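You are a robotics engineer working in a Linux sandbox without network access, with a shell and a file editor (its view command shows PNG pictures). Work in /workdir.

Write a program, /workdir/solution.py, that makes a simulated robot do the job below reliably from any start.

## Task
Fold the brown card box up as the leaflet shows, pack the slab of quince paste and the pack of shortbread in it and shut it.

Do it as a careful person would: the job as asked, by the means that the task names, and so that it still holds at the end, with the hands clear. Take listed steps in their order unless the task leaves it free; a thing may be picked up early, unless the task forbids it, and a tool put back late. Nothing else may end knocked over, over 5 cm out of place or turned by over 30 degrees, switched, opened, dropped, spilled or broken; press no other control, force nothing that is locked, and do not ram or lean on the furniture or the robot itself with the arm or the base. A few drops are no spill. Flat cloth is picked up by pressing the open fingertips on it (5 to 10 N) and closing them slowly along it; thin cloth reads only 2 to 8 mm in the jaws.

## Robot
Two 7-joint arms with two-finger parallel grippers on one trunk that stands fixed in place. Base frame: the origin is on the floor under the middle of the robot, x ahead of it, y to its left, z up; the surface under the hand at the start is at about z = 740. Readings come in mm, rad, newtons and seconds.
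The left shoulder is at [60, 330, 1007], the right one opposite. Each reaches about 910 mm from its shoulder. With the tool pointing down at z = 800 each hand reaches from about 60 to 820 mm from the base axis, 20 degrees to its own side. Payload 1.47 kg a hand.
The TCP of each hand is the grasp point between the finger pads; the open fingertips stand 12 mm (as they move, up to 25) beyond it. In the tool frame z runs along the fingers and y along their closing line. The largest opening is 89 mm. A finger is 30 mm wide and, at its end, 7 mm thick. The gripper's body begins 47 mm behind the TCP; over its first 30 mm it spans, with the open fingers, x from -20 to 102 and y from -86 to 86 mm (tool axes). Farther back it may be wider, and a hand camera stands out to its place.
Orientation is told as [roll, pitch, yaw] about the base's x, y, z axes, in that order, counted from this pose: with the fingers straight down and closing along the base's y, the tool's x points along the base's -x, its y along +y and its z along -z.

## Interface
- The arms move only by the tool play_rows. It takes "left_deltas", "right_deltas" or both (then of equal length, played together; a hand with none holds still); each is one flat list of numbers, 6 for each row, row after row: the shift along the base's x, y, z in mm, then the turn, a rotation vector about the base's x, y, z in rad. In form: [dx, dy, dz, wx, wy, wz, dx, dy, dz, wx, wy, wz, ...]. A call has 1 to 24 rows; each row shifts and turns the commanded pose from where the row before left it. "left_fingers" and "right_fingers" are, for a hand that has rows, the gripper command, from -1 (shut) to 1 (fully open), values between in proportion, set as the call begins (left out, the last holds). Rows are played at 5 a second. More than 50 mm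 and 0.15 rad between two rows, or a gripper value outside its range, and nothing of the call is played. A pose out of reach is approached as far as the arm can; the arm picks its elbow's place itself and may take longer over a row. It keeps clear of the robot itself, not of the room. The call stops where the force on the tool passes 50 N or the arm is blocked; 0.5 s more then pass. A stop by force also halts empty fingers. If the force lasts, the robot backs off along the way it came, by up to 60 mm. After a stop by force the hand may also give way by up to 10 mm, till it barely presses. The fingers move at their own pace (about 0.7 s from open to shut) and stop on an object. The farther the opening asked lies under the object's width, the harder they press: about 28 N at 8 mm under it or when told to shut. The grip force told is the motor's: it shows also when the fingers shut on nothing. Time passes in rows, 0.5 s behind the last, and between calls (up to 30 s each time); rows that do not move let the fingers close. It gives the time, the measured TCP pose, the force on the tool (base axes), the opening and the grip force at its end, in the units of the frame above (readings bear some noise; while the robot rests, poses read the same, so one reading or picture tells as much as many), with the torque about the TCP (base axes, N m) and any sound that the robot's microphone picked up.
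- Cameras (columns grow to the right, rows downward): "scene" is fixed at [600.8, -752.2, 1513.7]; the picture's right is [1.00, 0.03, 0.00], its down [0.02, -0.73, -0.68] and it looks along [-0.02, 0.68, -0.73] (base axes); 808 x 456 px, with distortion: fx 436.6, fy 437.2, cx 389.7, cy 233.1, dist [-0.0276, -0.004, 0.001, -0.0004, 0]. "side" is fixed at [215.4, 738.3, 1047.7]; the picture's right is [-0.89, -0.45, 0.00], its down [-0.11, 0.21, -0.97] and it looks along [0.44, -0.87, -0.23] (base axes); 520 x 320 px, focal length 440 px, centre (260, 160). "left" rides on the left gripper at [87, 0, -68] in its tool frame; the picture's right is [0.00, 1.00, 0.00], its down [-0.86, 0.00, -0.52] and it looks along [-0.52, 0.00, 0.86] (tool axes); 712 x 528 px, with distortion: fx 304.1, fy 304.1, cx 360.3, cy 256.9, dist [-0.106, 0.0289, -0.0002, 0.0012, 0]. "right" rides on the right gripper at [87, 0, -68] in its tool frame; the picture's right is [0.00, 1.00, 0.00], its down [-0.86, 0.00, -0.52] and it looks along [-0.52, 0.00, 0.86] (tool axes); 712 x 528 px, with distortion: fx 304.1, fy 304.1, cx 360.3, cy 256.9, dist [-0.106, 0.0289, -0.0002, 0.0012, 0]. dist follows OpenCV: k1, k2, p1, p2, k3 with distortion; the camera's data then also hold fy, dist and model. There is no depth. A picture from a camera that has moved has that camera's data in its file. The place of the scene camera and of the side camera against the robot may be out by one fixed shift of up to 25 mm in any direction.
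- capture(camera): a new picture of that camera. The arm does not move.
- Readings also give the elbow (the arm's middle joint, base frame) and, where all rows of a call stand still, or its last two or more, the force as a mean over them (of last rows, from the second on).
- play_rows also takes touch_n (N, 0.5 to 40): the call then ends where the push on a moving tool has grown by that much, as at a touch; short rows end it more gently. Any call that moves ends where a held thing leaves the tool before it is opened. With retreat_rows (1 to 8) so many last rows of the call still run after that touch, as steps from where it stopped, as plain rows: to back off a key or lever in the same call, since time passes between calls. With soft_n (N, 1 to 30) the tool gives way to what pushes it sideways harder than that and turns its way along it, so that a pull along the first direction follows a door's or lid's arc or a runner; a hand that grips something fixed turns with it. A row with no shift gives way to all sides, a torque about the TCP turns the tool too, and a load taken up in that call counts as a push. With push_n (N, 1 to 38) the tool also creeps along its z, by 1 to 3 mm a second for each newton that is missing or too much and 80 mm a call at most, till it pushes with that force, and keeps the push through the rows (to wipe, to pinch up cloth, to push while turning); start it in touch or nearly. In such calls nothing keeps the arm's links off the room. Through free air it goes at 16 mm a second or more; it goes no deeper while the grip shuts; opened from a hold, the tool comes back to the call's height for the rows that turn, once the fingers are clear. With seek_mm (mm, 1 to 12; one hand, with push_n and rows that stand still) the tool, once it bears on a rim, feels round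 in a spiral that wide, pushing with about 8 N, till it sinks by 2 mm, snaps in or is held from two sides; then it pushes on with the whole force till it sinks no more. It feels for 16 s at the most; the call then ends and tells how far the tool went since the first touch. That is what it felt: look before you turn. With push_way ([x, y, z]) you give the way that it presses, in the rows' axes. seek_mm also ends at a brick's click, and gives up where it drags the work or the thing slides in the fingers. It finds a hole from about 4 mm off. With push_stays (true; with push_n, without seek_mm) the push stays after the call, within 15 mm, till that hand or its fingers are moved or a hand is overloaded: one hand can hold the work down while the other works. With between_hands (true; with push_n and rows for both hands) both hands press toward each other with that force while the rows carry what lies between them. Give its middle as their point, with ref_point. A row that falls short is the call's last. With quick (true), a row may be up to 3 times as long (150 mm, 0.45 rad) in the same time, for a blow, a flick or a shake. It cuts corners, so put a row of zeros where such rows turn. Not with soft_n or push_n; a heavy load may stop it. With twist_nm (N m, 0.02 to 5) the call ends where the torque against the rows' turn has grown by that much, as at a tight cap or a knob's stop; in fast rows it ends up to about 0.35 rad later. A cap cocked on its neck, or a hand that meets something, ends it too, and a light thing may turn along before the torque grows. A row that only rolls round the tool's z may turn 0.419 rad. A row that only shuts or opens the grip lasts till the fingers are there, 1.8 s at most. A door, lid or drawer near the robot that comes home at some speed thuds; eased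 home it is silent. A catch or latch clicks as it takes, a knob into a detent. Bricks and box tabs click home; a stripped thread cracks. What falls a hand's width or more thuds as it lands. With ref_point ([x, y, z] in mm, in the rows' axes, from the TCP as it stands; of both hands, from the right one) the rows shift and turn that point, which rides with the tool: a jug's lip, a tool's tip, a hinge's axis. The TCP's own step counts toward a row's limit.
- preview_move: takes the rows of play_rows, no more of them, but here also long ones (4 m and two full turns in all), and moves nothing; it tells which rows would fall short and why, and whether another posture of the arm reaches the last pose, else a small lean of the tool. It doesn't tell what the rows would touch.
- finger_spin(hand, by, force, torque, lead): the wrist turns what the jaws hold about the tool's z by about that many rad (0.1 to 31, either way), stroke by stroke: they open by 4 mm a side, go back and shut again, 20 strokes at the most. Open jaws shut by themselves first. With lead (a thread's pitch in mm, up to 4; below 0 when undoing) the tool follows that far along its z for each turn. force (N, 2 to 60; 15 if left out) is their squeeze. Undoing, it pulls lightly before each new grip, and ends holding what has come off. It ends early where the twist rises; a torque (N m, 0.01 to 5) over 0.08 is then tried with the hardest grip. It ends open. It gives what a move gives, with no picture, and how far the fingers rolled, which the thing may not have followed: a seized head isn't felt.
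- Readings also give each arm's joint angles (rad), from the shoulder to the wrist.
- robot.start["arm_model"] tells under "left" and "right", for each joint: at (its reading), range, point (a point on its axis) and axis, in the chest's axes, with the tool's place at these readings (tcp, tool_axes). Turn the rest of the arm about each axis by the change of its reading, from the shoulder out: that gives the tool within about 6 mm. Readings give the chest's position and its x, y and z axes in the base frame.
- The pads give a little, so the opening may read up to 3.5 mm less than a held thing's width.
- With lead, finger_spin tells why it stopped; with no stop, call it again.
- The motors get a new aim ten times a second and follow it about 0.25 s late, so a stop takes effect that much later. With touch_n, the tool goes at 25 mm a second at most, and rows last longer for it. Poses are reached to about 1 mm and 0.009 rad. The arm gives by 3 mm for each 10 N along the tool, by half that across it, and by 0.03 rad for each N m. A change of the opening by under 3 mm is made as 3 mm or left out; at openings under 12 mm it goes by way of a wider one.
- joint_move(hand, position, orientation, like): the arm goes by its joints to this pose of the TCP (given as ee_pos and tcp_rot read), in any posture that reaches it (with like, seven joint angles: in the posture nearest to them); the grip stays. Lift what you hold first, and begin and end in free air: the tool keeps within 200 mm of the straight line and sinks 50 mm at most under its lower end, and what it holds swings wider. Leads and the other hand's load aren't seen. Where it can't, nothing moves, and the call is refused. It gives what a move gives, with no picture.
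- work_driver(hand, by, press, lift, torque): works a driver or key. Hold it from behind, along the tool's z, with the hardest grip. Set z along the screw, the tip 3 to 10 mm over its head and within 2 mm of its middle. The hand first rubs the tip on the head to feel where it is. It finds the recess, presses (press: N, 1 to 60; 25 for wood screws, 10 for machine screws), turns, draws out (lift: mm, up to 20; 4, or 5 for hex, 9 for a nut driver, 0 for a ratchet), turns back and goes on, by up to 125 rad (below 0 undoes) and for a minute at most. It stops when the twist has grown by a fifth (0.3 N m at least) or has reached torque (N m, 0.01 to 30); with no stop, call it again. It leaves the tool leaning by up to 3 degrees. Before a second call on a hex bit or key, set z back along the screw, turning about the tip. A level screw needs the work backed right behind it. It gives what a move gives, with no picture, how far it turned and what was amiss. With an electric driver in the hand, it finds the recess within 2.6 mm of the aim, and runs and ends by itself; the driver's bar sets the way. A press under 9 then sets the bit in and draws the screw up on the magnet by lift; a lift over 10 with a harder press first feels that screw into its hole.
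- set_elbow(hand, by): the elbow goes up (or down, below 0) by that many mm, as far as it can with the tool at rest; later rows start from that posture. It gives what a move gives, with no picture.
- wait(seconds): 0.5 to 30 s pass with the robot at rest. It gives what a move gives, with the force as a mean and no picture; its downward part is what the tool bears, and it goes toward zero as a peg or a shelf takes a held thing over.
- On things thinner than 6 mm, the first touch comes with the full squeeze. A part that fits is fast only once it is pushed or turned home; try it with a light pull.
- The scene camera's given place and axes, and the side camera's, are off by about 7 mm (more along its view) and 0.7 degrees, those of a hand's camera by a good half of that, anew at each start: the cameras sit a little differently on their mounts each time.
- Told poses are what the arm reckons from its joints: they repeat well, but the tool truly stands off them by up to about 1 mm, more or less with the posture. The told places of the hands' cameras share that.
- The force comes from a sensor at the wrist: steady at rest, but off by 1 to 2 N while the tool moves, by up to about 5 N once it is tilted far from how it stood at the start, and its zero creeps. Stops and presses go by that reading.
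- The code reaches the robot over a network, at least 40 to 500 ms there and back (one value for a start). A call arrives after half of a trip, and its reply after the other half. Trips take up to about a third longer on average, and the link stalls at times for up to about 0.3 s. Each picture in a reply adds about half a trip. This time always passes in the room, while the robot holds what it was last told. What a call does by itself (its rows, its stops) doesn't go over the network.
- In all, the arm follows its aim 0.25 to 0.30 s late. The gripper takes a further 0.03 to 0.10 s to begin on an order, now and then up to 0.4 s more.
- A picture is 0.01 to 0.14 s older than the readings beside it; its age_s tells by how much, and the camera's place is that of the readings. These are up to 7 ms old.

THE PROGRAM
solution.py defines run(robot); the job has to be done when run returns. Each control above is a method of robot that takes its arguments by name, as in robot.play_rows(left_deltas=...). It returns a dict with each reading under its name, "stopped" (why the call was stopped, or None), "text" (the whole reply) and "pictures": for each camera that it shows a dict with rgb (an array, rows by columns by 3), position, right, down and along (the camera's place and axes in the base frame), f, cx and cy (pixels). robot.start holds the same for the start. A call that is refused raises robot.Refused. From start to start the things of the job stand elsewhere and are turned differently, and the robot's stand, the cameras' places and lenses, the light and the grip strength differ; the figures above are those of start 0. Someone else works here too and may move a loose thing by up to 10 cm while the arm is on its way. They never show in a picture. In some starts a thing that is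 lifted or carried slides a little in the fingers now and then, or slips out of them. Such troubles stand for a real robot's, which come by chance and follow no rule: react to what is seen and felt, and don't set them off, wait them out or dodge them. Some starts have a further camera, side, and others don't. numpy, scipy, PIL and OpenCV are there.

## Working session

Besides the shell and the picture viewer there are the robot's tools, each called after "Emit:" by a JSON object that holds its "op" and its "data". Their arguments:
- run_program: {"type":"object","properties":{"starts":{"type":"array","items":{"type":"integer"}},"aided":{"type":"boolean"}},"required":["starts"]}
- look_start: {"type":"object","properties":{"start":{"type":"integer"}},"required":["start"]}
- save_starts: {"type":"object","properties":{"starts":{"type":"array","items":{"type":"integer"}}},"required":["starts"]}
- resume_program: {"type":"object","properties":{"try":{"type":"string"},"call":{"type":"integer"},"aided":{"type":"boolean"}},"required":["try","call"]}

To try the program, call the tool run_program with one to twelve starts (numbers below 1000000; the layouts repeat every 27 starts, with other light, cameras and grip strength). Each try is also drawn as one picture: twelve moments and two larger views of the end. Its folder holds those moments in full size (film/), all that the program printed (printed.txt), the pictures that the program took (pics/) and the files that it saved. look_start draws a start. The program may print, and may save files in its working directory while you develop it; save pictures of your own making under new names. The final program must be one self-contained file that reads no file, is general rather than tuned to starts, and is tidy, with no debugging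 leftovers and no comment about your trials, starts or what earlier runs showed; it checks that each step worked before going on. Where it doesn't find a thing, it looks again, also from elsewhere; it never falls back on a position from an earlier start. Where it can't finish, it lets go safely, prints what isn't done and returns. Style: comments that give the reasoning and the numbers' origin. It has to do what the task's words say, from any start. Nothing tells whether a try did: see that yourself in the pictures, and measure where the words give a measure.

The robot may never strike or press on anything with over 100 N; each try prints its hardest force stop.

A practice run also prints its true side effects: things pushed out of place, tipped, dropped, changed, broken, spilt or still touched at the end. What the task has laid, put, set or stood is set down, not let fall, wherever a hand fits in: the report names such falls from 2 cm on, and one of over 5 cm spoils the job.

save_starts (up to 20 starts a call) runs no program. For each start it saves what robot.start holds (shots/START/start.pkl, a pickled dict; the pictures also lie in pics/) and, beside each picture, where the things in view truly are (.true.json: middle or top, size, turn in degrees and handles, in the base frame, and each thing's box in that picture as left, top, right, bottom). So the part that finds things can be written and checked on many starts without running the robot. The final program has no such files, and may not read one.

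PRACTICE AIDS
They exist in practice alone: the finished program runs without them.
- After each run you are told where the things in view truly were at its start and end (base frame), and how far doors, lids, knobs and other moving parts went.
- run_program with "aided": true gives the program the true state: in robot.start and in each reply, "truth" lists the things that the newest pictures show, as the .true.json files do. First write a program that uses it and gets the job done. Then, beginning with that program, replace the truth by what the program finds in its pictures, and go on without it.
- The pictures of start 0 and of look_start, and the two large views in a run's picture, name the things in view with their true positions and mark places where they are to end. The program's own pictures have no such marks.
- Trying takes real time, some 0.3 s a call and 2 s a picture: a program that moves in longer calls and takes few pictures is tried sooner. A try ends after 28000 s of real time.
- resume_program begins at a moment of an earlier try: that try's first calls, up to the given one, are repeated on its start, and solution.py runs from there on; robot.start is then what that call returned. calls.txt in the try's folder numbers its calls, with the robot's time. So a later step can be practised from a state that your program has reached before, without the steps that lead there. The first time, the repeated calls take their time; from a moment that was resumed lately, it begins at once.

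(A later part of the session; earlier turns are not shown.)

Emit:
{"op": "resume_program", "data": {"try": "078_start137", "call": 183, "aided": true}}

```text
start 137: the program ran to its end; ended at 507 s after 24 calls; force stops 0; side effects: treat box is still touched; treat box front is still touched; treat box inner is still touched; picture: runs/081_start137/film.png
truly, at the start (base frame, mm): brown card box middle [645.0, 9.0, 741.0], turned 34.0 degrees; slab of quince paste middle [696.0, -336.0, 748.0], turned -7.0 degrees; brown card box inside top [644.0, 10.0, 743.0], turned 34.0 degrees; pack of shortbread middle [682.0, 365.0, 748.0], turned 0.0 degrees; brown card box left lid wing middle [433.0, 140.0, 741.0], turned to 0.0 degrees (shut 90.0, open 0.0); brown card box lid flap middle [464.0, 281.0, 741.0], turned to -0.0 degrees (shut 90.0, open 0.0); brown card box lid middle [521.0, 195.0, 741.0], turned to 0.0 degrees (shut 90.0, open 0.0); brown card box left side middle [550.0, -55.0, 741.0], turned to -0.0 degrees (shut 90.0, open 0.0); brown card box left front ear middle [613.0, -148.0, 741.0], turned to -0.0 degrees (shut 90.0, open 0.0); brown card box left back ear middle [488.0, 39.0, 741.0], turned to 0.0 degrees (shut 90.0, open 0.0); brown card box right lid wing middle [606.0, 255.0, 741.0], turned to 0.0 degrees (shut 90.0, open 0.0); brown card box back wall middle [582.0, 104.0, 741.0], turned to -0.0 degrees (shut 90.0, open 0.0); brown card box right back ear middle [678.0, 166.0, 741.0], turned to 0.0 degrees (shut 90.0, open 0.0); brown card box front wall middle [708.0, -86.0, 741.0], turned to -0.0 degrees (shut 90.0, open 0.0); brown card box wall top middle [726.0, -112.0, 741.0], turned to -0.0 degrees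 (shut 90.0, open 0.0); brown card box inner wall middle [742.0, -137.0, 741.0], turned to -0.0 degrees (shut 90.0, open 0.0)
truly, at the end (base frame, mm): brown card box middle [508.0, -106.0, 741.0], turned 1.0 degrees; slab of quince paste middle [724.0, -377.0, 748.0], turned -7.0 degrees; brown card box inside top [508.0, -104.0, 743.0], turned 1.0 degrees; pack of shortbread middle [682.0, 365.0, 748.0], turned 0.0 degrees; brown card box wall top middle [509.0, -189.0, 797.0], turned to 89.8 degrees (shut 90.0, open 0.0); brown card box inner wall middle [508.0, -162.0, 784.0], turned to 27.2 degrees (shut 90.0, open 0.0); brown card box front wall middle [509.0, -192.0, 769.0], turned to 89.9 degrees (shut 90.0, open 0.0); brown card box right front ear middle [566.0, -188.0, 769.0], turned to 90.8 degrees (shut 90.0, open 0.0); brown card box left front ear middle [452.0, -186.0, 768.0], turned to 96.9 degrees (shut 90.0, open 0.0); brown card box left back ear middle [450.0, -23.0, 768.0], turned to 88.7 degrees (shut 90.0, open 0.0); brown card box right back ear middle [564.0, -21.0, 769.0], turned to 87.6 degrees (shut 90.0, open 0.0); brown card box back wall middle [506.0, 8.0, 742.0], turned to 0.2 degrees (shut 90.0, open 0.0); brown card box left side middle [422.0, -107.0, 769.0], turned to 91.4 degrees (shut 90.0, open 0.0); brown card box right side middle [595.0, -105.0, 769.0], turned to 89.2 degrees (shut 90.0, open 0.0); brown card box lid middle [505.0, 117.0, 742.0], turned to -0.2 degrees (shut 90.0, open 0.0); brown card box left lid wing middle [402.0, 120.0, 742.0], turned to 0.2 degrees (shut 90.0, open 0.0)
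truly, parts that move: brown card box left lid wing turns from 90 (shut) to 0 (open) degrees: 0 at the start, 0 to 0.2 on the way, 0.2 at the end; brown card box lid flap turns from 90 (shut) to 0 (open) degrees: -0 at the start, -0 to -0 on the way, -0 at the end; brown card box lid turns from 90 (shut) to 0 (open) degrees: 0 at the start, -0.2 to 0 on the way, -0.2 at the end; brown card box left side turns from 90 (shut) to 0 (open) degrees: -0 at the start, -0 to 91.5 on the way, 91.4 at the end; brown card box left front ear turns from 90 (shut) to 0 (open) degrees: -0 at the start, -0 to 111.4 on the way, 96.9 at the end; brown card box left back ear turns from 90 (shut) to 0 (open) degrees: 0 at the start, 0 to 88.7 on the way, 88.7 at the end; brown card box right lid wing turns from 90 (shut) to 0 (open) degrees: 0 at the start, 0 to 0 on the way, 0 at the end; brown card box back wall turns from 90 (shut) to 0 (open) degrees: -0 at the start, -0 to 0.2 on the way, 0.2 at the end
```

```bash
cd /workdir; cut -c1-200 runs/081_start137/log.txt
```

```text
185 Hf(1 3 27) F(1 -71 58) f(-1 -1 4) w42  | 508 -106 1 t0 FR=91 TO=70 IN=5 Sn=82 EnF=109 EnB=89 Sf=83 EfF=106 EfB=88
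186 Hf(0 3 27) Ff(-1 -1 2)  | 508 -106 1 t0 FR=91 TO=70 IN=5 Sn=82 EnF=110 EnB=89 Sf=83 EfF=106 EfB=88
187 Hf(1 3 27) F(1 -70 57) f(-0 -1 1) w42 LEFT | 508 -106 1 t0 FR=92 TO=70 IN=5 Sn=83 EnF=111 EnB=89 Sf=84 EfF=107 EfB=88
188 Hf(1 2 27) F(1 -67 57) f(-1 -1 3) w42 TOUCH | 508 -106 1 t0 FR=92 TO=72 IN=8 Sn=84 EnF=111 EnB=89 Sf=85 EfF=108 EfB=88
189 Hf(0 3 27) F(1 -67 59) f(0 -1 1) w42  | 508 -106 1 t0 FR=91 TO=72 IN=6 Sn=84 EnF=110 EnB=89 Sf=84 EfF=107 EfB=88
190 Hf(0 3 27) Ff(1 -1 2)  
191 Hf(1 2 27) F(1 -67 57) f(-1 -1 4) w42 TOUCH | 508 -106 1 t0 FR=91 TO=74 IN=8 Sn=85 EnF=110 EnB=89 Sf=85 EfF=107 EfB=88
192 Hf(1 3 27) F(1 -69 58) f(-1 -1 1) w42  | 508 -106 1 t0 FR=91 TO=74 IN=7 Sn=85 EnF=110 EnB=89 Sf=85 EfF=106 EfB=88
193 Hf(1 3 27) Ff(-1 -1 1)  
194 Hf(1 3 27) F(2 -67 51) f(-3 -2 4) w42 TOUCH | 508 -106 1 t0 FR=91 TO=84 IN=11 Sn=90 EnF=108 EnB=89 Sf=89 EfF=106 EfB=88
195 Hf(1 3 27) F(2 -68 52) f(0 -0 1) w42  | 508 -106 1 t0 FR=90 TO=84 IN=10 Sn=89 EnF=106 EnB=89 Sf=89 EfF=92 EfB=88
196 Hf(1 3 27) Ff(-0 -1 2)  | 508 -106 1 t0 FR=90 TO=84 IN=10 Sn=89 EnF=106 EnB=89 Sf=89 EfF=90 EfB=88
197 Hf(1 3 27) F(2 -68 47) f(-0 -1 4) w42 TOUCH | 508 -106 1 t0 FR=90 TO=88 IN=13 Sn=91 EnF=106 EnB=89 Sf=89 EfF=90 EfB=88
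198 Hf(1 3 27) F(1 -69 49) f(-1 1 2) w42  | 508 -106 1 t0 FR=90 TO=88 IN=11 Sn=91 EnF=105 EnB=89 Sf=89 EfF=90 EfB=88
199 Hf(1 2 27) Ff(-1 1 2)  | 508 -106 1 t0 FR=90 TO=89 IN=11 Sn=91 EnF=104 EnB=89 Sf=89 EfF=90 EfB=88
200 Hf(2 2 26) F(1 -68 47) f(-2 -0 4) w42 TOUCH | 508 -106 1 t0 FR=90 TO=89 IN=13 Sn=91 EnF=104 EnB=89 Sf=89 EfF=90 EfB=88
201 Hf(1 2 27) F(1 -68 49) f(-1 -2 1) w42  | 508 -106 1 t0 FR=90 TO=89 IN=10 Sn=91 EnF=103 EnB=89 Sf=89 EfF=91 EfB=88
202 Hf(1 3 27) Ff(-1 -2 1)  
203 Hf(1 2 27) F(2 -68 45) f(-0 -1 3) w42 TOUCH | 508 -106 1 t0 FR=90 TO=90 IN=16 Sn=91 EnF=101 EnB=89 Sf=89 EfF=90 EfB=88
204 Hf(1 3 27) F(2 -68 47) f(1 1 2) w42  | 508 -106 1 t0 FR=90 TO=91 IN=13 Sn=91 EnF=99 EnB=89 Sf=89 EfF=90 EfB=88
205 Hf(1 3 27) Ff(2 1 2)  | 508 -106 1 t0 FR=89 TO=91 IN=13 Sn=91 EnF=98 EnB=89 Sf=89 EfF=90 EfB=88
206 Hf(1 2 27) F(1 -68 38) f(-0 -1 9) w43  | 508 -106 1 t0 FR=90 TO=90 IN=27 Sn=92 EnF=97 EnB=89 Sf=89 EfF=91 EfB=88
DONE | 508 -106 1 t0 FR=90 TO=90 IN=27 Sn=91 EnF=97 EnB=89 Sf=89 EfF=91 EfB=88 [([724.0, -377.0, 748.0], -7.0), ([682.0, 365.0, 748.0], 0.0)]
```

```bash
cd /workdir && ls && wc -l p1.py p2.py p3.py p4.py && cat final.sh mk.sh && cat exp.py
```

```text
__pycache__
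data.py
dev.py
drop.txt
exp.py
exp_last.py
final.sh
geo.py
geom.py
inj.py
j.py
kin.py
l.sh
last.sh
lay.py
lib.py
m.png
mk.sh
mont.py
old
p1.py
p2.py
p3.py
p4.py
pics
res.py
runs
rx.py
shots
solution.py
start0
steps.py
summ.py
surveys.pkl
t1.py
t10.py
t11.py
t12.py
t13.py
t14.py
t15.py
t16.py
t17.py
t18.py
t19.py
t2.py
t20.py
t21.py
t22.py
t23.py
t24.py
t3.py
t4.py
t5.py
t6.py
t7.py
t8.py
t9.py
v.png
v.sh
vis.py
w.sh
  300 p1.py
  159 p2.py
  305 p3.py
  765 p4.py
 1529 total
python3 - <<'P'
import re
parts=[open(f'p{i}.py').read().strip('\n') for i in (1,2,3,4)]
s='\n\n\n'.join(parts)+'\n'
s=''.join(l for l in s.splitlines(True) if not re.match(r'\s*self\.(counts|score) = ',l))
open('solution.py','w').write(s)
P
python3 -m py_compile solution.py; wc -l solution.py; md5sum solution.py
cat p1.py p2.py p3.py p4.py dev.py exp.py > solution.py; python3 -m py_compile solution.py

BASE=183; STATE={'place': [505.6016738644044, -115.95356863570605, -0.7683332111694798], 'mirror': 1.0, 'folds': [0.0, 35.0, 41.07462686567164, 0.0, 0.0, 0.0, 0.0, 80.15073717430664, 0.0, 0.0, 86.80882890081367, 85.19882739948793, 80.84962836305465, 0.0, 0.0, 90.4559299916467, 88.5735832698044], 'edge': 398.0, 'cams': [[[-0.7397693619650498, -1.421075770293466, -0.39913720068962927, 0.19308241682124522, -0.18404011439282014, -0.12586041969223105], [0.08101343363523483, -0.26068927347660065, 5.1704113483428955]], [[2.021983860589356, -0.45420580263448357, -0.4701275902378495, 0.30146918435662323, -0.37284837671256843, 0.20969167527927457], [0.036354171112179756, -0.2807466983795166, 5.228456974029541]]], 'goods': [[[718.6224392305115, -377.09894521229313, 172.5], 0.0, False], [[680.0, 364.0, -0.5], 0.0, False]], 'arms': [[[496.5079244913939, -87.74612259655876, 727.472672903678, 89.77971667497822, 0.2543480987094189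, 24.120757990985904], [0.0, -0.2, -0.2], 28], [[503.97916754435545, -251.02659026148456, 860.836393335778, -0.8433692297306012, -0.0010720284487627629, -0.0687465773622364], [-0.3, 0.6, 0.0], 0.0]], 'heard': ''}
def EXP(s):
    F,H=s.front_arm,s.lid_arm
    for a in s.arms: a.aim=a.pose(); a.reckon_aim()
    F.zero[:]=0; F.reckon_aim()
    crease=Crease(s.box,(0,-HALF),(0,-1),0); width=42.0
    s.box.place=vec(508.83,-105.18,-0.04)
    s.rig.call('capture',camera='right')
    def down(k): return crease.pad(2, np.interp(k,(0,1,2),(43.5,44,36)), np.interp(k,(0,1,2),(20,8,0)), width)
    for n in range(7):
        F.let_off(1*UP); F.zero[:]=0
        s.rig.wait(1)
        if not F.attempt(crease.pad(2,44,8,width),crease.pad(2,36,0,width),step=2,swing=2.3,touch_n=12.0): break
    for c in ('right',): s.rig.call('capture',camera=c)
    return []
```

```bash
cd /workdir && cat p4.py
```

```text
# ------------------------------------------------------------------------------------------------
# The job

DWELL = 12.0    # s. A crease keeps half of its fold at once, and somewhat more if held for this long:
KEEPS = 0.58
FORK = 43.0     # opening of a hand that stands astride a corner of the blank
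HOLD = 36.0     # the holding hand's press: the table's grip then outweighs most of a folding push


class Crease:
    """Hand poses round a level crease that lies on the table; `out` points along the flat panel."""

    def __init__(self, box, at, out, spin):
        self.box, self.at, self.out, self.spin = box, vec(*at, 0), vec(*out, 0), spin

    def outwards(self):
        return self.box.axes() @ self.out

    def pad(self, distance, height, lean=4.0, width=OPEN, which=1):
        """The tip of the outer pad (which=1) or of the inner one (-1), so far out and so high."""
        point = self.at + distance * self.out + height * UP
        return self.box.pose(point, self.spin, lean * self.out[:2], width, which * width / 2 * self.out[:2])

    def on_panel(self, angle, radius, lean, width, which=1, drop=0.0):
        """That pad's tip against its face of the panel, when the panel stands at `angle`."""
        distance, height = radius * polar(angle) + CARD / 2 * polar(angle - 90 * which)
        return self.pad(distance, height + CARD / 2 - drop, lean, width, which)


class Job:
    def __init__(self, robot):
        self.rig = Rig(robot)
        self.arms = self.rig.left, self.rig.right
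        self.eyes = Eyes(self.rig)
        self.box = Box()
        self.goods = [Slab('slab of quince paste', QUINCE), Slab('pack of shortbread', SHORTBREAD)]
        self.packed = []
        self.front_arm = self.lid_arm = None

    def other(self, arm):
        return self.rig.right if arm is self.rig.left else self.rig.left

    # --- looking --------------------------------------------------------------------------------

    def survey(self):
        """Find the box and the goods from above; what is not seen is sought from other places."""
        pictures = []
        for spot in ((520, 250), (600, 450), (470, 130)):
            self.rig.play({arm: arm.path(arm.raised(170), arm.outlook(*spot), step=40) for arm in self.arms})
            for arm in self.arms:
                pictures.append(self.eyes.take(arm))
                arm.keep_unwound()
            self.eyes.map_table(pictures)
            missing = [] if self.eyes.find_box(self.box, pictures) else ['box']
            missing += [slab.name for slab in self.goods if slab not in self.packed and not self.seek(slab, pictures)]
            if not missing:
                return
        raise Failed(f'the {missing[0]} is nowhere to be seen')

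    def seek(self, slab, pictures):
        """Find a slab on the table or, if it has been dropped there, any way up on or by the box."""
        slab.floor, slab.looks, slab.tilted = 0.0, slab.faces[0], False
        found = self.eyes.find_slab(slab, pictures, vec(620, 0), 750)
        if self.box.is_flat() or found and not self.box.covers(slab.place):
            return found
        slab.floor = CARD
        for slab.looks in slab.faces:
            # Off the box more is asked, for the leaflet's print resembles a slab's underside (up to 0.65).
            score = self.eyes.find_slab(slab, pictures, self.box.world((0, 110, 0))[:2], 300, least=0.62)
            if found or score > (0 if self.box.covers(slab.place) else 0.68):
                return True
        others = [outline for other in self.goods if other is not slab for outline in other.outlines()]
        region = (distance_to(painted(self.box.outlines())) < 45) & (distance_to(painted(others)) > 12)
        return self.eyes.find_tilted(slab, pictures, region & (MAP_X > self.eyes.table_edge))

    def look(self, arm, share=0.3):
        """Correct the box's place by a picture; False if the box is not where it was."""
        return self.eyes.fit(self.box, [self.eyes.take(arm)], share)

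    def check_fold(self, arm, name, angles):
        """How far a crease stands folded, or None if it stands at none of these angles."""
        return self.eyes.measure_fold(self.box, name, self.eyes.take(arm), angles)

    # --- getting ready --------------------------------------------------------------------------

    def find_all(self):
        for arm in self.arms:
            arm.unwind()
        self.survey()
        self.front_arm, self.lid_arm = self.arms[::-1] if self.box.mirror > 0 else self.arms

    def work_place(self):
        """Near the edge, so that the far side is in reach and clear of the leaflet."""
        return vec(self.eyes.table_edge + np.clip(590 - self.eyes.table_edge, 65, 108), -120 * self.box.mirror, 0)

    def nearer_arm(self, slab):
        return self.rig.left if slab.place[1] > self.box.place[1] + 74 * self.box.mirror else self.rig.right

    def slide_slab(self, arm, slab, target):
        """Drag a slab by its top: the pads grip it better than the table does. A tilted one falls flat."""
        def at(height):
            return hand_pose(slab.point(height), 0, lean)

        lean = arm.lean_to_reach(slab.place)
        arm.travel(at(110), 150, width=OPEN)
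        if not slab.tilted and not self.approach(arm, slab, at, (90, 55)):
            return
        arm.move(arm.aim, width=0)
        arm.move(at(SLAB[2] + 30), step=8)
        if arm.drag(at(SLAB[2] - 5 - slab.floor), 6, target - slab.place[:2]):
            slab.place[:2] = target

    def swept_ground(self):
        """The map's cells that the blank and the pushing fingers pass over on the way to the work place."""
        forks = [np.c_[middle + vec((0, 0), (30, 16), (30, -16)) @ vec(out, (out[1], -out[0])), np.zeros(3)]
                 for middle, out in self.corners_to_push()]
        stages = [Box(place, self.box.mirror) for place in np.linspace(self.box.place, self.work_place(), 12)]
        return painted([outline for box in stages for outline in box.outlines() + list(box.world(forks))])

    def clear_the_way(self):
        """Slide each of the goods that is in the blank's way to the nearest free place within reach."""
        for _ in range(6):
            room = distance_to(self.swept_ground())
            in_the_way = [slab for slab in self.goods if room[painted(slab.outlines())].min() < 30]
            if not in_the_way:
                return
            slab = in_the_way[0]
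            arm = self.nearer_arm(slab)
            free = self.eyes.bare | (distance_to(painted(slab.outlines())) < 25)
            radius = np.linalg.norm(SLAB[:2]) / 2
            fits = (room > radius + 40) & (distance_to(~free) > radius + 10)
            fits &= np.hypot(MAP_X - arm.shoulder[0], MAP_Y - arm.shoulder[1]) < 670
            fits &= (MAP_Y - slab.place[1]) * arm.side > -20
            if not fits.any():
                raise Failed(f'no free place for the {slab.name}')
            best = np.argmin(np.hypot(MAP_X - slab.place[0], MAP_Y - slab.place[1])[fits])
            self.slide_slab(arm, slab, vec(MAP_X[fits][best], MAP_Y[fits][best]))
            self.survey()
        raise Failed('the goods could not be moved clear of the blank')

    def corners_to_push(self):
        """For the front hand and the lid hand: the corner to push the blank by, and the way out from it."""
        error = self.work_place() - self.box.place
        # How far each end must go across the blank. Pushing one end swings the other back by 0.4 of it.
        across = error[:2] @ polar(self.box.place[2] + error[2] / 2)
        across = across - self.box.mirror * np.radians(error[2]) * vec(-175, 325)
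        front, lid = np.where(across + 0.4 * across[::-1] > 0, -1, 1)
        return (vec(65 * front, -190.5), unit(vec(front, -1))), (vec(57 * lid, 339), unit(vec(lid, 1)))

    def corner_fork(self, arm, middle, out):
        """Poses for a hand whose two fingertips stand on the table astride a corner of the blank's end.

        One fingertip is at the side edge; the other stays 3 mm off the end, for squeezed card buckles.
        """
        su, sv = np.sign(out)
        lean = np.linalg.norm(arm.lean_to_reach(self.box.world((*(middle + 30 * out), 0))))
        lean = -1.2 * lean * su * out       # only along the fingers' width, so that both tips stay down

        def at(place, back=0.0, height=0.0):
            point = (*(middle + back * out), height)
            return Box(place, self.box.mirror).pose(point, 45 * su * sv, lean, FORK, -FINGER_WIDE / 2 * out)
        return at

    def corners_are_free(self):
        """Whether nothing stands within 50 mm of the pushing hands' places; their fingers take up 33."""
        known = painted(self.box.outlines() + [outline for slab in self.goods for outline in slab.outlines()])
        taken = ~self.eyes.bare & (distance_to(known) > 14) & (MAP_X > self.box.place[0])
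        places = self.box.world([(*(middle + 18 * out), 0) for middle, out in self.corners_to_push()])
        return all((taken & (np.hypot(MAP_X - x, MAP_Y - y) < 50)).sum() < 4 for x, y, _ in places)

    def draw_blank(self):
        """Draw the blank's farther end away from what stands behind it. This is rough: the fingertips slip."""
        ends = {self.front_arm: self.box.world((0, -115, CARD)), self.lid_arm: self.box.world((0, 240, CARD))}
        arm, point = max(ends.items(), key=lambda end: end[1][0])
        pose = hand_pose(point, 0, arm.lean_to_reach(point))
        arm.travel(shifted(pose, 25 * UP), 150, width=0)
        arm.drag(shifted(pose, -6 * UP), 10, vec(-np.clip(point[0] - self.eyes.table_edge - 60, 0, 110), 0))

    def push_blank(self):
        """Push the blank to the work place by two corners; False if a hand met something on its way down."""
        start, target = self.box.place.copy(), self.work_place()
        error = target - start
        forks = {arm: self.corner_fork(arm, *corner)
                 for arm, corner in zip((self.front_arm, self.lid_arm), self.corners_to_push())}
        if self.rig.play({arm: arm.path(at(start, 18, 200), at(start, 18, 40), at(start, 18, 26), step=35)
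                          for arm, at in forks.items()}, dict.fromkeys(forks, FORK)):
            return False
        if self.rig.play({arm: arm.path(at(start, 18, 9), step=4) for arm, at in forks.items()}, touch_n=4.0):
            return False
        for arm, at in forks.items():
            arm.tare()
            touched = arm.touch(at(start, 18, -3))
            if arm.pose()[2] > at(start, 18, CARD + 1)[2]:
                return False
            # Just clear of the table. A corner may overhang it, and then the hand has nothing to touch.
            arm.move(shifted(arm.aim, 0.6 * UP) if touched else at(start, 18, 1.3))
        count = int(max(np.linalg.norm(error[:2]) / 8, abs(error[2]) / 1.5)) + 2
        stages = [(start, back) for back in (12, 6, 0)] + [(place, 0) for place in np.linspace(start, target, count)]
        stages += [(target, 0), (target, 5), (target, 10)]
        self.rig.play({arm: [arm.aim + at(*stage) - at(start, 18) for stage in stages] for arm, at in forks.items()},
                      touch_n=8.0)
        return True

    def place_blank(self):
        """A push ends early where a fingertip rubs on the table, so it may take several; the last may be rougher."""
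        hindered = False
        for slack in (1, 1, 1, 1, 1, 1, 1.5, 1.5, 2, 2, 2.5, 2.5):
            self.clear_the_way()
            if np.all(abs(self.work_place() - self.box.place) < slack * vec(6, 15, 2)):
                return
            if hindered or not self.corners_are_free():
                self.draw_blank()
                hindered = False
            else:
                hindered = not self.push_blank()
            self.survey()
        raise Failed('the blank could not be slid to the work place')

    def calibrate(self):
        """Look at the blank from three sides with each hand; that shows how the cameras sit."""
        pictures = []
        for arm, views in ((self.lid_arm, ((0, 90, 150, -90), (-10, 150, 200, 0), (0, 150, 120, 90))),
                           (self.front_arm, ((0, -20, 120, 90), (-10, -30, 200, 0), (0, -30, 130, -90)))):
            self.park(self.other(arm))
            for u, v, z, spin in views:
                arm.travel(self.box.pose((u, v, z), spin), 150, width=OPEN)
                pictures.append(self.eyes.take(arm))
        return self.eyes.fit(self.box, pictures, 0.85, (10.0, 10.0, 3.0), mounts=True)

    def get_ready(self):
        for _ in range(3):
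            self.place_blank()
            if self.calibrate():
                return
            self.survey()
        raise Failed('the blank could not be measured')

    def park(self, arm, spin=0.0):
        arm.travel(self.box.pose((-20, 450 if arm is self.lid_arm else -310, 200), spin), 170)

    # --- holding --------------------------------------------------------------------------------

    def hold(self, arm, v, lean, width=30.0, force=HOLD, level=None):
        """Press the card down at (0, v), leaning along v, away from where the other hand works."""
        def at(height):
            return self.box.pose((0, v, level + height), 90 * np.sign(lean), (0, lean), width)

        if level is None:
            level = CARD + FINGER_WIDE / 2 * abs(polar(lean)[1])    # a leaning finger stands on its corner
        for attempt in range(6):
            # From low down, the hand's shadow may hide the outline; so every second look is from higher up.
            arm.travel(at(200 if attempt % 2 else 90), 130, width=width)
            if self.look(arm, 0.5):
                break
            if attempt % 2:
                self.survey()
                if self.box.is_flat():
                    self.get_ready()
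                self.park(self.other(arm))
        else:
            raise Failed('the box was lost from sight')
        arm.move(at(90), at(8), step=15)
        if not arm.touch(at(-8), 3.0):
            raise Failed('the box was not under the holding hand')
        arm.bear_down(force)

    def brace(self, holder, reaction):
        """Set the sideways force on the holding hand, so that a push does not shift the blank."""
        for _ in range(3):
            error = holder.force() - reaction
            if np.linalg.norm(error[:2]) < 2.5 and error[2] > 0.8 * holder.press:
                break
            aim = shifted(holder.aim, holder.compliance() @ (error * (1, 1, 0)))
            holder.attempt(*[aim] * 4, push_n=holder.press, push_way=[0.0, 0.0, -1.0], push_stays=True)

    # --- folding --------------------------------------------------------------------------------

    def meet_edge(self, arm, crease, length):
        """Set the outer pad down beside a flat panel and bring it up to the panel's edge."""
        arm.move(crease.pad(length + 7, 30), crease.pad(length + 7, 5), step=15, width=OPEN)
        arm.touch(crease.pad(length + 7, -2), step=1)
        arm.push(-crease.outwards(), 4)

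    def prise(self, arm, holder, crease, length, force, angle):
< truncated lines 285-467 >
...), 0)
        self.rig.heard = ''
        for _ in range(3):
            self.raise_front(crease)
            if self.crease_wall_top(crease):
                break
            self.box.folds.update(front=0.0, top=0.0)
        else:
            raise Failed('the front wall could not be raised')
        for attempt in range(3):
            self.tuck_inner_wall(crease, again=attempt > 0)
            if self.press_tabs_home():
                break
        else:
            raise Failed('the tabs of the inner wall did not click into their slots')
        self.park(self.front_arm, -90)
        self.lid_arm.let_off(110 * UP)

    def hold_front_wall(self):
        self.hold(self.front_arm, -HALF - CARD / 2, -30, force=20, level=RIM)

    def flap_crease(self):
        return Crease(self.box, (0, LID_END), (0, 1), 0)

    def lift_lid(self, top, dwell, least):
        """Lift the lid by its flap to `top` degrees, till it stays at `least` or more by itself.

        Of the two creases in line, it is the back wall's that gives, for it has the longer lever.
        """
        arm, crease, width = self.lid_arm, self.flap_crease(), 36.0

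        def at(angle, back=0.0):
            # The hand lags the flap a little, which keeps the wrist within reach.
            slope = 0.75 * angle + max(self.box.folds['flap'], 33)
            v, z = (HALF, CARD / 2) + (WALL + LID - 0.5) * polar(angle) + (18 + back) * polar(slope)
            return self.box.pose((-30, v, z), 0, (0, 90 - slope))

        for _ in range(3):
            stands = self.box.folds['back']
            if stands + self.box.folds['flap'] < 45:
                # The table leaves no room to pinch a flap that lies so flat: scoop its edge up first.
                arm.travel(crease.pad(FLAP + 10, 70, 35, width), 130, width=width)
                self.look(arm)
                self.scoop(arm, crease, FLAP - 1, width)
                arm.move(crease.pad(23, 48, 42, width), at(21), step=4)
                stands = 21
            else:
                arm.travel(at(stands, 80), 130, width=width)
                self.look(arm)
                arm.move(at(stands), step=12)
            arm.move(at(stands), width=0)
            arm.move(*[at(a) for a in np.linspace(stands, top, 25)[1:]])
            self.rig.wait(dwell)
            arm.move(*[at(a) for a in np.linspace(top, 25, 11)[1:]])
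            arm.move(at(25), width=40)
            arm.move(at(25, 80))
            if (self.check_fold(arm, 'back', np.arange(-2, 50, 1.0)) or 0) >= least:
                return
        raise Failed('the back wall would not stay raised')

    def raise_back_wall(self):
        """Stand the back wall up with the lid in line above it. The flap, bent up a little, is the handle."""
        self.park(self.lid_arm)
        self.hold(self.front_arm, 165, -25)
        self.prise(self.lid_arm, self.front_arm, self.flap_crease(), FLAP, 17, 45)
        self.front_arm.let_off(120 * UP)
        self.box.folds['flap'] = 21.0
        self.hold_front_wall()
        self.lift_lid(98, dwell=1.0, least=10)
        self.park(self.lid_arm, 90)
        self.front_arm.let_off(90 * UP)

    def fold_wings_and_flap(self):
        """The table backs the lid meanwhile: one finger of the holding hand is on it, one in the tray.

        The wings must stand square by themselves to pass inside the side walls. The flap is left
        springy, for only its push on the inner wall keeps the lid down.
        """
        arm, holder = self.lid_arm, self.front_arm
        self.hold(holder, 115, 0, width=OPEN)
        self.box.folds['back'] = 0.0
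        for su in (1, -1):
            crease = Crease(self.box, (su * LID_HALF, 255), (su, 0), 90)
            self.fold_up(arm, holder, ('wing', su), crease, WING, 34, 17, over=155, least=86)
        arm.travel(self.flap_crease().pad(FLAP + 10, 90, 12, 35), 110, width=35)
        self.fold_up(arm, holder, 'flap', self.flap_crease(), FLAP, 37, 17, over=108, least=54)
        self.park(arm)
        holder.let_off(130 * UP)
        self.box.folds.update(back=1.0, lid=2.0)    # held flat so long, they hardly spring up again
        self.park(holder)

    # --- packing --------------------------------------------------------------------------------

    def approach(self, arm, slab, pose_at, heights):
        """Come down over a slab in stages and look at each; False if it is no longer there."""
        for height in heights:
            arm.move(pose_at(height), step=20)
            before = slab.place.copy()
            seen = self.eyes.find_slab(slab, [self.eyes.take(arm)], before[:2], 120, least=0.42)
            if not seen or np.linalg.norm((slab.place - before)[:2]) > 20:
                arm.move(shifted(arm.aim, 80 * UP))
                return False
        arm.tare()
        return True

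    def grasp(self, arm, slab):
        """Take a slab across its width; False if it was not where it had been seen, or a finger met something."""
        def at(height):
            return hand_pose(slab.point(height), spin + wrapped(slab.place[2] - spin, 180), width=SLAB[1])

        spin = wrapped(slab.place[2], 180)
        near_box = self.box.covers(slab.place, margin=110)
        width = SLAB[1] + (12 if near_box else 26)
        arm.travel(at(110), 190, width=width)
        if not self.approach(arm, slab, at, (90, 62 if near_box else 32)):
            return False
        arm.touch(at(4), 3.0, step=4)
        if arm.pose()[2] < at(9)[2]:        # by a wall the fingers' links stop the hand a little early
            arm.move(arm.aim, width=SLAB[1] - 9)
            if abs(arm.read('width') - SLAB[1]) < 5:
                return True
        arm.move(arm.aim, width=width)
        arm.move(shifted(arm.aim, 100 * UP))
        return False

    def carry_in(self, arm, slab, v_down, v_end):
        """Carry a slab into the tray and set it down; False if it slipped out on the way."""
        def at(v, height):
            return self.box.pose((0, v, CARD + 4 + height), 0, width=SLAB[1]) - askew

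        def lost(*poses, **options):
            stopped = arm.attempt(*poses, carrying=True, **options)
            return stopped in ('slip', 'blocked') or arm.read('width') < SLAB[1] - 5

        askew = np.zeros(6)
        lifted = np.r_[arm.aim[:2], at(v_down, 70)[2], arm.aim[3:]]      # no higher than it takes to clear the walls
        if lost(shifted(arm.aim, 12 * UP), step=4) or lost(lifted, at(v_down, 70), step=20):
            return False
        # The slab may have slid along between the fingers.
        picture = self.eyes.take(arm)
        self.eyes.fit(self.box, [picture], 0.3)
        slab.floor = CARD + 70
        if self.eyes.find_slab(slab, [picture], arm.aim[:2], 50, least=0.42) and abs(slab.place[0] - arm.aim[0]) > 5:
            askew[0] = slab.place[0] - arm.aim[0]
        arm.tare()
        if lost(at(v_down, 70)) or lost(at(v_down, 4), step=5, touch_n=4.0):
            return False
        arm.attempt(shifted(arm.aim, (v_end - v_down) * self.box.axes()[:, 1]), step=4, carrying=True)
        arm.touch(at(v_end, -4), step=1.5)
        arm.move(arm.aim, width=SLAB[1] + 7)
        arm.move(shifted(arm.aim, 100 * UP), step=20)
        return True

    def lies_in_tray(self, arm, slab, v):
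        """Look whether a slab lies flat and square in its half of the tray."""
        slab.floor = CARD
        if not self.eyes.find_slab(slab, [self.eyes.take(arm)], self.box.world((0, v, 0))[:2], 40):
            return False
        off = self.box.local(slab.place) - (0, v)
        return abs(off[0]) < 12 and abs(off[1]) < 15 and abs(wrapped(slab.place[2] - self.box.place[2], 180)) < 8

    def make_room(self, arm, slab, v_tray):
        """Slide a slab that has fallen too near the box's walls away from them."""
        u, v = place = self.box.local(slab.place)
        if slab.tilted:
            wall = min((-HALF, HALF, LID_END + 10), key=lambda wall: abs(v - wall))
            self.slide_slab(arm, slab, self.box.world((u, v + 40 * np.sign(v - wall), 0))[:2])
        elif self.box.covers(slab.place):
            # The slab would take the light box along.
            if arm is self.lid_arm:
                self.hold_front_wall()
            else:
                self.hold(self.lid_arm, 205, 10, force=20)
            self.slide_slab(arm, slab, self.box.world((0, v_tray if v < HALF else HALF + WALL + LID / 2, 0))[:2])
            self.other(arm).let_off(90 * UP)
        else:
            target = self.box.world((*(place + 50 * unit(vec(u, v - np.clip(v, 0, LID_END - HALF)))), 0))[:2]
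            self.slide_slab(arm, slab, np.maximum(target, (self.eyes.table_edge + 75, -np.inf)))

    def pack(self, slab, v_down, v_end):
        """Lower a slab into the tray at `v_down`, where the hand's links clear the walls; leave it at `v_end`."""
        hemmed_in = False
        for _ in range(14):
            arm, before, missed = self.nearer_arm(slab), slab.place[:2].copy(), False
            if np.linalg.norm(before - arm.shoulder) > 700:
                self.slide_slab(arm, slab, arm.shoulder + 660 * unit(before - arm.shoulder))
            elif hemmed_in or slab.tilted:
                self.make_room(arm, slab, v_down + 6)
            elif not self.grasp(arm, slab):
                missed = True
            elif self.carry_in(arm, slab, v_down, v_end) and self.lies_in_tray(arm, slab, v_end):
                self.packed.append(slab)
                self.park(arm)
                return
            self.survey()
            hemmed_in = missed and np.linalg.norm(slab.place[:2] - before) < 15
        raise Failed(f'the {slab.name} is not packed')

    # --- shutting -------------------------------------------------------------------------------

    def on_lid(self, gape, along, off=CARD / 2):
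        """(v, z) of a place on the lid when it is `gape` degrees from shut and the back wall stands."""
        return (HALF, WALL + CARD / 2) + along * polar(180 - gape) + off * polar(90 - gape)

    def pusher(self, point, lean=30.0, width=OPEN):
        """The lid hand, with the back of its leading fingertip at (v, z)."""
        return self.box.pose((0, *point), 0, (0, lean), width, (0, -width / 2 - FINGER_THICK))

    def closing(self, gape):
        """The lid hand on the lid. Low down it turns with the lid, its rear finger behind the back wall."""
        lean = min(30, gape + 8)
        low = ((OPEN + FINGER_THICK) * polar(lean)[0] - 3) / polar(min(gape, 22))[0]
        return self.pusher(self.on_lid(gape, np.interp(gape, (45, 80), (low, 131))), lean)

    def swing_lid_over(self):
        def behind_lid(angle, radius, width):
            return self.pusher((HALF, CARD / 2) + radius * polar(angle) + CARD / 2 * polar(angle - 90), width=width)

        arm = self.lid_arm
        self.hold_front_wall()
        self.lift_lid(75, DWELL, least=5)       # from 5 degrees on, the shut fingers get under its end
        arm.travel(self.pusher((345, 100), width=0), 170, width=0)
        arm.move(self.pusher((325, 10), width=0), step=15)
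        arm.move(*[behind_lid(*at, 0) for at in ((2.7, 210), (15, 203), (30, 195), (50, 183))], step=7)
        arm.move(*[behind_lid(63, 190, OPEN)] * 3, width=OPEN)
        arm.move(behind_lid(75, 188, OPEN), behind_lid(90, 186, OPEN), step=11)
        arm.move(*[self.closing(gape) for gape in np.arange(85, 32, -2.5)])
        self.front_arm.let_off(self.box.axes() @ (0, -45, 80))

    def tuck_flap(self):
        """The front hand guides the flap in behind the front wall while the lid hand lowers the lid."""
        arm, other = self.lid_arm, self.front_arm

        def guide(point):
            return self.box.pose((0, *point), -90, (0, -30), 40, (0, FINGER_WIDE / 2))

        def on_flap(fold):
            return guide(self.on_lid(22, LID, 0) + 32 * polar(158 + fold) + CARD / 2 * polar(68 + fold))

        arm.move(*[self.closing(gape) for gape in range(32, 21, -2)])
        other.move(on_flap(30), step=10)
        other.move(*[on_flap(fold) for fold in np.linspace(30, 105, 16)])
        gapes = np.linspace(21, 12, 10)
        self.rig.play({arm: [self.closing(gape) for gape in gapes],
                       other: [guide((-70.5, np.interp(gape, (17, 22), (71, 85)))) for gape in gapes]})
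        other.move(guide((-85, 75)), guide((-150, 140)), step=6)
        arm.attempt(*[self.closing(gape) for gape in range(11, -2, -1)], touch_n=20.0)
        self.rig.wait(5)
        # Back the same way, so that the back wall stays backed. A lid that has not caught follows the
        # finger, and then hides the table beyond the front wall.
        arm.move(*[self.closing(gape) for gape in range(0, 33, 2)])
        picture = self.eyes.take(arm)
        beyond = self.box.world([[(u, *self.on_lid(gape, LID - 5)) for u in range(45, 71, 5)] for gape in range(8, 15)])
        return cardness(picture.colours(picture.pixels(beyond))).mean() < 0

    def looks_shut(self, height):
        """Of a shut box 65 % or more of the model's outline is found; with the lid sprung open, under 40 %."""
        arm = self.lid_arm
        arm.move(self.box.pose((0, 90, height), 0))
        self.box.folds.update(back=88.0, lid=93.0, flap=87.0)
        return self.look(arm, 0.5) and (self.check_fold(arm, 'lid', np.arange(45, 97, 1.0)) or 0) > 82

    def shut_lid(self):
        self.swing_lid_over()
        for _ in range(3):
            if self.tuck_flap():
                break
        if not (self.looks_shut(170) or self.looks_shut(260)):
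            raise Failed('the lid does not stay shut')
        for arm in self.arms:
            self.park(arm)

    def steps(self):
        """The leaflet's steps in their order, with the goods packed before the last."""
        return [('find the things', self.find_all), ('slide the blank into reach', self.get_ready),
                ('fold the sides up', self.fold_sides), ('fold the ears in', self.fold_ears),
                ('roll the front wall over', self.fold_front), ('raise the back wall', self.raise_back_wall),
                ('fold the wings and the flap', self.fold_wings_and_flap),
                ('pack the quince paste', lambda: self.pack(self.goods[0], -18, -19)),
                ('pack the shortbread', lambda: self.pack(self.goods[1], 48, 38)), ('shut the lid', self.shut_lid)]


def run(robot):
    job = Job(robot)
    steps = job.steps()
    for number, (_, step) in enumerate(steps):
        try:
            step()
        except (Failed, robot.Refused) as trouble:
            print(f'Stopped, for {trouble}. Not done:', '; '.join(what for what, _ in steps[number:]))
            break
    else:
        print('The box is folded, packed and shut.')
        return
    for arm in sorted(job.arms, key=lambda arm: arm.press):     # the holding hand goes last
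        try:
            arm.let_go()
        except (Failed, robot.Refused) as trouble:
            print(f'The {arm.name} hand is not clear: {trouble}')
```

```bash
cd /workdir && sed -n 275,472p p4.py
```

```text
    # --- folding --------------------------------------------------------------------------------

    def meet_edge(self, arm, crease, length):
        """Set the outer pad down beside a flat panel and bring it up to the panel's edge."""
        arm.move(crease.pad(length + 7, 30), crease.pad(length + 7, 5), step=15, width=OPEN)
        arm.touch(crease.pad(length + 7, -2), step=1)
        arm.push(-crease.outwards(), 4)

    def prise(self, arm, holder, crease, length, force, angle):
        """No finger gets under flat card: press a pad against its edge and lift it by friction."""
        out = crease.outwards()
        arm.travel(crease.pad(length + 7, 90), 110, width=OPEN)
        self.brace(holder, -7 * out)
        for _ in range(4):
            self.look(arm)
            self.meet_edge(arm, crease, length)
            arm.load(force * out, rows=5)
            arc = [length * (polar(a) - (1, 0)) @ vec(out, UP) for a in np.linspace(0, angle, 19)[1:]]
            arm.push(-out, force, [shifted(arm.aim, shift) for shift in arc])
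            lifted = arm.force() @ out > 3
            arm.let_off(20 * out + (0 if lifted else 15) * UP)
            if lifted:
                self.brace(holder, -2 * out)
                return
            arm.move(crease.pad(length + 7, 90))
        raise Failed('a panel slipped off the pad each time')

    def scoop(self, arm, crease, length, width):
        """Slide a leaning finger along the table and in under the edge of a panel that has been prised."""
        arm.move(crease.pad(length + 12, 60, 35, width), step=12, width=width)
        arm.move(crease.pad(length + 12, 12, 35, width), step=12)
        arm.move(crease.pad(length + 10, 5.5, 35, width), crease.pad(length - 9, 5.5, 35, width), step=4)

    def fold_up(self, arm, holder, name, crease, length, radius, force, over, least):
        """Fold a flat panel up, and on to `over` degrees, till it stays at `least` or more by itself."""
        width, lean = 35.0, 12.0

        def pad(distance, height):
            return crease.pad(distance, height, lean, width)

        def on_panel(angle):
            return crease.on_panel(angle, radius, lean * np.clip((over - angle) / (over - 90), 0, 1), width)

        stands = None
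        for _ in range(3):
            if stands is None:
                if self.box.folds[name] < 10:
                    self.prise(arm, holder, crease, length, force, 40)
                self.box.folds[name] = 19.0
                self.look(arm)
                arm.move(pad(length + 10, 45), pad(length + 10, 30), step=10, width=width)
                arm.move(pad(length + 8, 3), step=10)
                # The edge now stands clear of the table and rides up the pad, till the tip is behind the panel.
                arm.move(*[crease.on_panel(a, length - 2, lean, width, drop=9) for a in range(14, 47, 4)],
                         pad(0.43 * length, 0.58 * length), pad(0.25 * length, radius - 2), on_panel(90), step=7)
            else:
                astride = length * polar(stands)[0] + 10
                arm.move(pad(astride, length + 20), pad(astride, radius), on_panel(90), step=7)
                over += 4
            arm.move(*[on_panel(a) for a in np.linspace(90, over, 9)], step=7)
            arm.move(*[shifted(arm.aim, (on_panel(over) - arm.pose())[:3])] * 2)   # make up what the arm gives
            self.rig.wait(DWELL)
            arm.reckon_aim()
            arm.move(*[crease.on_panel(a, radius, 0, width) for a in np.linspace(over, 85, 7)],
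                     crease.pad(20, radius, 0, width), step=8)
            arm.move(crease.pad(20, 110, 0, width), step=15)
            self.box.folds[name] = KEEPS * over
            stands = self.check_fold(arm, name, np.arange(40, 116, 0.75))
            if stands is None:
                self.box.folds[name] = 0.0
            elif stands >= least:
                return
        raise Failed('a panel would not stay folded')

    def fold_sides(self):
        self.park(self.front_arm, -90)
        self.hold(self.lid_arm, 45, 25)
        for su in (1, -1):
            # Beyond 142 degrees the ears would be bent back by the panels that still lie flat.
            crease = Crease(self.box, (su * HALF, -45), (su, 0), -90)
            self.fold_up(self.front_arm, self.lid_arm, ('side', su), crease, WALL, 42, 15, over=141, least=74)
        self.lid_arm.let_off(90 * UP)

    def fold_ear(self, su, sv, over):
        """Turn an ear with the nearly shut fingers as a fork: a push would only bend the side over."""
        arm = self.front_arm

        def at(angle, height=28):
            along, across = 38 * polar(angle)
            return self.box.pose((su * (HALF - across), sv * (EAR_HINGE + along), height), su * sv * (angle - 90))

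        stands = 0.0
        for _ in range(3):
            arm.travel(at(stands, 95), 95, width=45)
            self.look(arm)
            arm.move(at(stands), step=15)
            arm.move(at(stands), width=9)
            arm.move(*[at(a) for a in np.linspace(stands, over, 22)])
            self.rig.wait(DWELL)
            arm.move(*[at(a) for a in np.linspace(over, 85, 9)])
            arm.move(at(85), at(85), at(85, 95), step=20, width=25)
            self.box.folds['ear', su, sv] = 86.0
            stands = self.check_fold(arm, ('ear', su, sv), np.arange(30, 116, 1.0)) or 0.0
            self.box.folds['ear', su, sv] = stands
            if stands > 75:
                return
        raise Failed('an ear would not stay folded in')

    def fold_ears(self):
        self.hold(self.lid_arm, 235, 25, force=25)
        for su, sv, over in ((-1, -1, 150), (1, -1, 150), (1, 1, 156), (-1, 1, 156)):
            self.fold_ear(su, sv, over)
        self.park(self.front_arm)
        self.lid_arm.let_off(90 * UP)

    def raise_front(self, crease):
        """Stand the front wall up, with the wall top and the inner wall above it."""
        arm, width = self.front_arm, 30.0
        # Prised at the far edge, it is the wall top that gives. It keeps enough to let a finger under.
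        self.prise(arm, self.lid_arm, Crease(self.box, (0, -146), (0, -1), 0), INNER_END - 146, 11, 58)
        self.scoop(arm, crease, INNER_END - HALF - 2, width)
        # The tip stays low till it is under the front wall itself: a push farther out would fold the wall top.
        arm.move(crease.pad(85, 7, 42, width), crease.pad(48, 7, 42, width), step=4)
        arm.move(*[crease.on_panel(angle, 49, np.clip(80 - angle, 0, 42), width) for angle in range(10, 96, 5)], step=7)
        self.rig.wait(3)

    def crease_wall_top(self, crease):
        """Crease the wall top by pulling the front wall out from under the fork that holds the inner wall.

        A crease softens once it gives, so of the two close ones only the first to give takes the
        fold. If that is the inner wall's, the wall cannot be rolled far enough for the tabs.
        """
        arm, width = self.front_arm, 16.0
        arm.move(crease.pad(8, 48, 0, 30), step=5)
        arm.move(crease.pad(8, 48, 0, width), crease.pad(8, 48, 0, width), step=3, width=width)
        arm.move(*[crease.on_panel(a, 47, -25 * min(1, (85 - a) / 70), width, -1) for a in np.linspace(85, 1, 24)])
        self.rig.wait(10)
        arm.move(crease.pad(42, 35, 0, width, -1), step=5)
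        arm.move(arm.aim, width=60)
        arm.move(crease.pad(40, 120, 0, width, -1), step=10)
        self.box.folds.update(front=35.0, top=44.0)
        return (self.check_fold(arm, 'top', np.arange(0, 90, 2.0)) or 0) > 15

    def tuck_inner_wall(self, crease, again):
        """The inner finger rolls the inner wall over and down; the jaws then shut on the double wall."""
        arm, width = self.front_arm, 42.0

        def behind(front, top, lean, gap=0.0):
            slope = front + top
            distance, height = WALL * polar(front) + 36 * polar(slope) + (CARD / 2 + gap) * polar(slope - 90)
            return crease.pad(distance, height + CARD / 2, lean, width, -1)

        if again:
            # Once rolled, the walls spring back to a hook that leans out at about 42 degrees. The outer
            # finger stands it up; the inner one keeps clear meanwhile, or the hook would catch the ears.
            arm.move(crease.on_panel(40, 120, 42, OPEN), width=OPEN)
            arm.move(crease.on_panel(35, 70, 42, OPEN), crease.on_panel(33, 45, 42, OPEN),
                     crease.on_panel(78, 47, 42, width), step=5)
            arm.move(*[arm.aim] * 4, width=width)
            arm.move(crease.on_panel(89, 47, 42, width), crease.pad(2, 47, 20, width), step=3, swing=3)
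        else:
            arm.move(shifted(behind(35, 45, 40, 25), 60 * UP), width=width)
            arm.move(behind(35, 45, 40, 25), behind(35, 45, 40), step=10)
            arm.move(behind(60, 52, 40), behind(88, 60, 36), step=5)
            arm.move(behind(89, 75, 28), behind(90, 90, 20), step=3)
        arm.move(*[crease.pad(2, height, lean, width) for height, lean in ((44, 8), (36, 0), (6, 0))],
                 step=2, swing=2.3)
        # The tabs scrape over the base; the fingers rise as they shut, which lifts the inner wall a little.
        for width, height in ((30, 7), (22, 10), (16, 13), (10, 13), (0, 12)):
            arm.move(*[crease.pad(2, height, 0, max(width, 10))] * 4, width=width)
        # Pushed down as the grip eases, the pads slip and draw the inner wall's tabs into their slots.
        arm.move(shifted(arm.aim, -arm.compliance() @ ((30 - arm.force()[2]) * UP)), step=3)
        arm.move(*[arm.aim] * 4, width=30)
        arm.move(crease.pad(2, 100, 0, 10), step=10)
        self.box.folds.update(front=90.0, top=77.0, inner=102.0)
        self.box.folds.update({name: 89.0 for name in PANELS if name[0] == 'side' or name[::2] == ('ear', -1)})
        self.look(arm)

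    def press_tabs_home(self):
        arm = self.front_arm
        arm.move(self.box.pose((0, -81, RIM + 12), 0), width=0)
        arm.tare()
        arm.touch(self.box.pose((0, -81, RIM - 8), 0), 3.0)
        for force in (12, 20):
            if self.rig.heard.count('click') < 2:
                arm.load(force * UP, rows=8)
        arm.let_off(60 * UP)
        return self.rig.heard.count('click') >= 2

    def fold_front(self):
        self.hold(self.lid_arm, 25, 24, width=0, force=28)
        crease = Crease(self.box, (0, -HALF), (0, -1), 0)
        self.rig.heard = ''
        for _ in range(3):
            self.raise_front(crease)
            if self.crease_wall_top(crease):
                break
```

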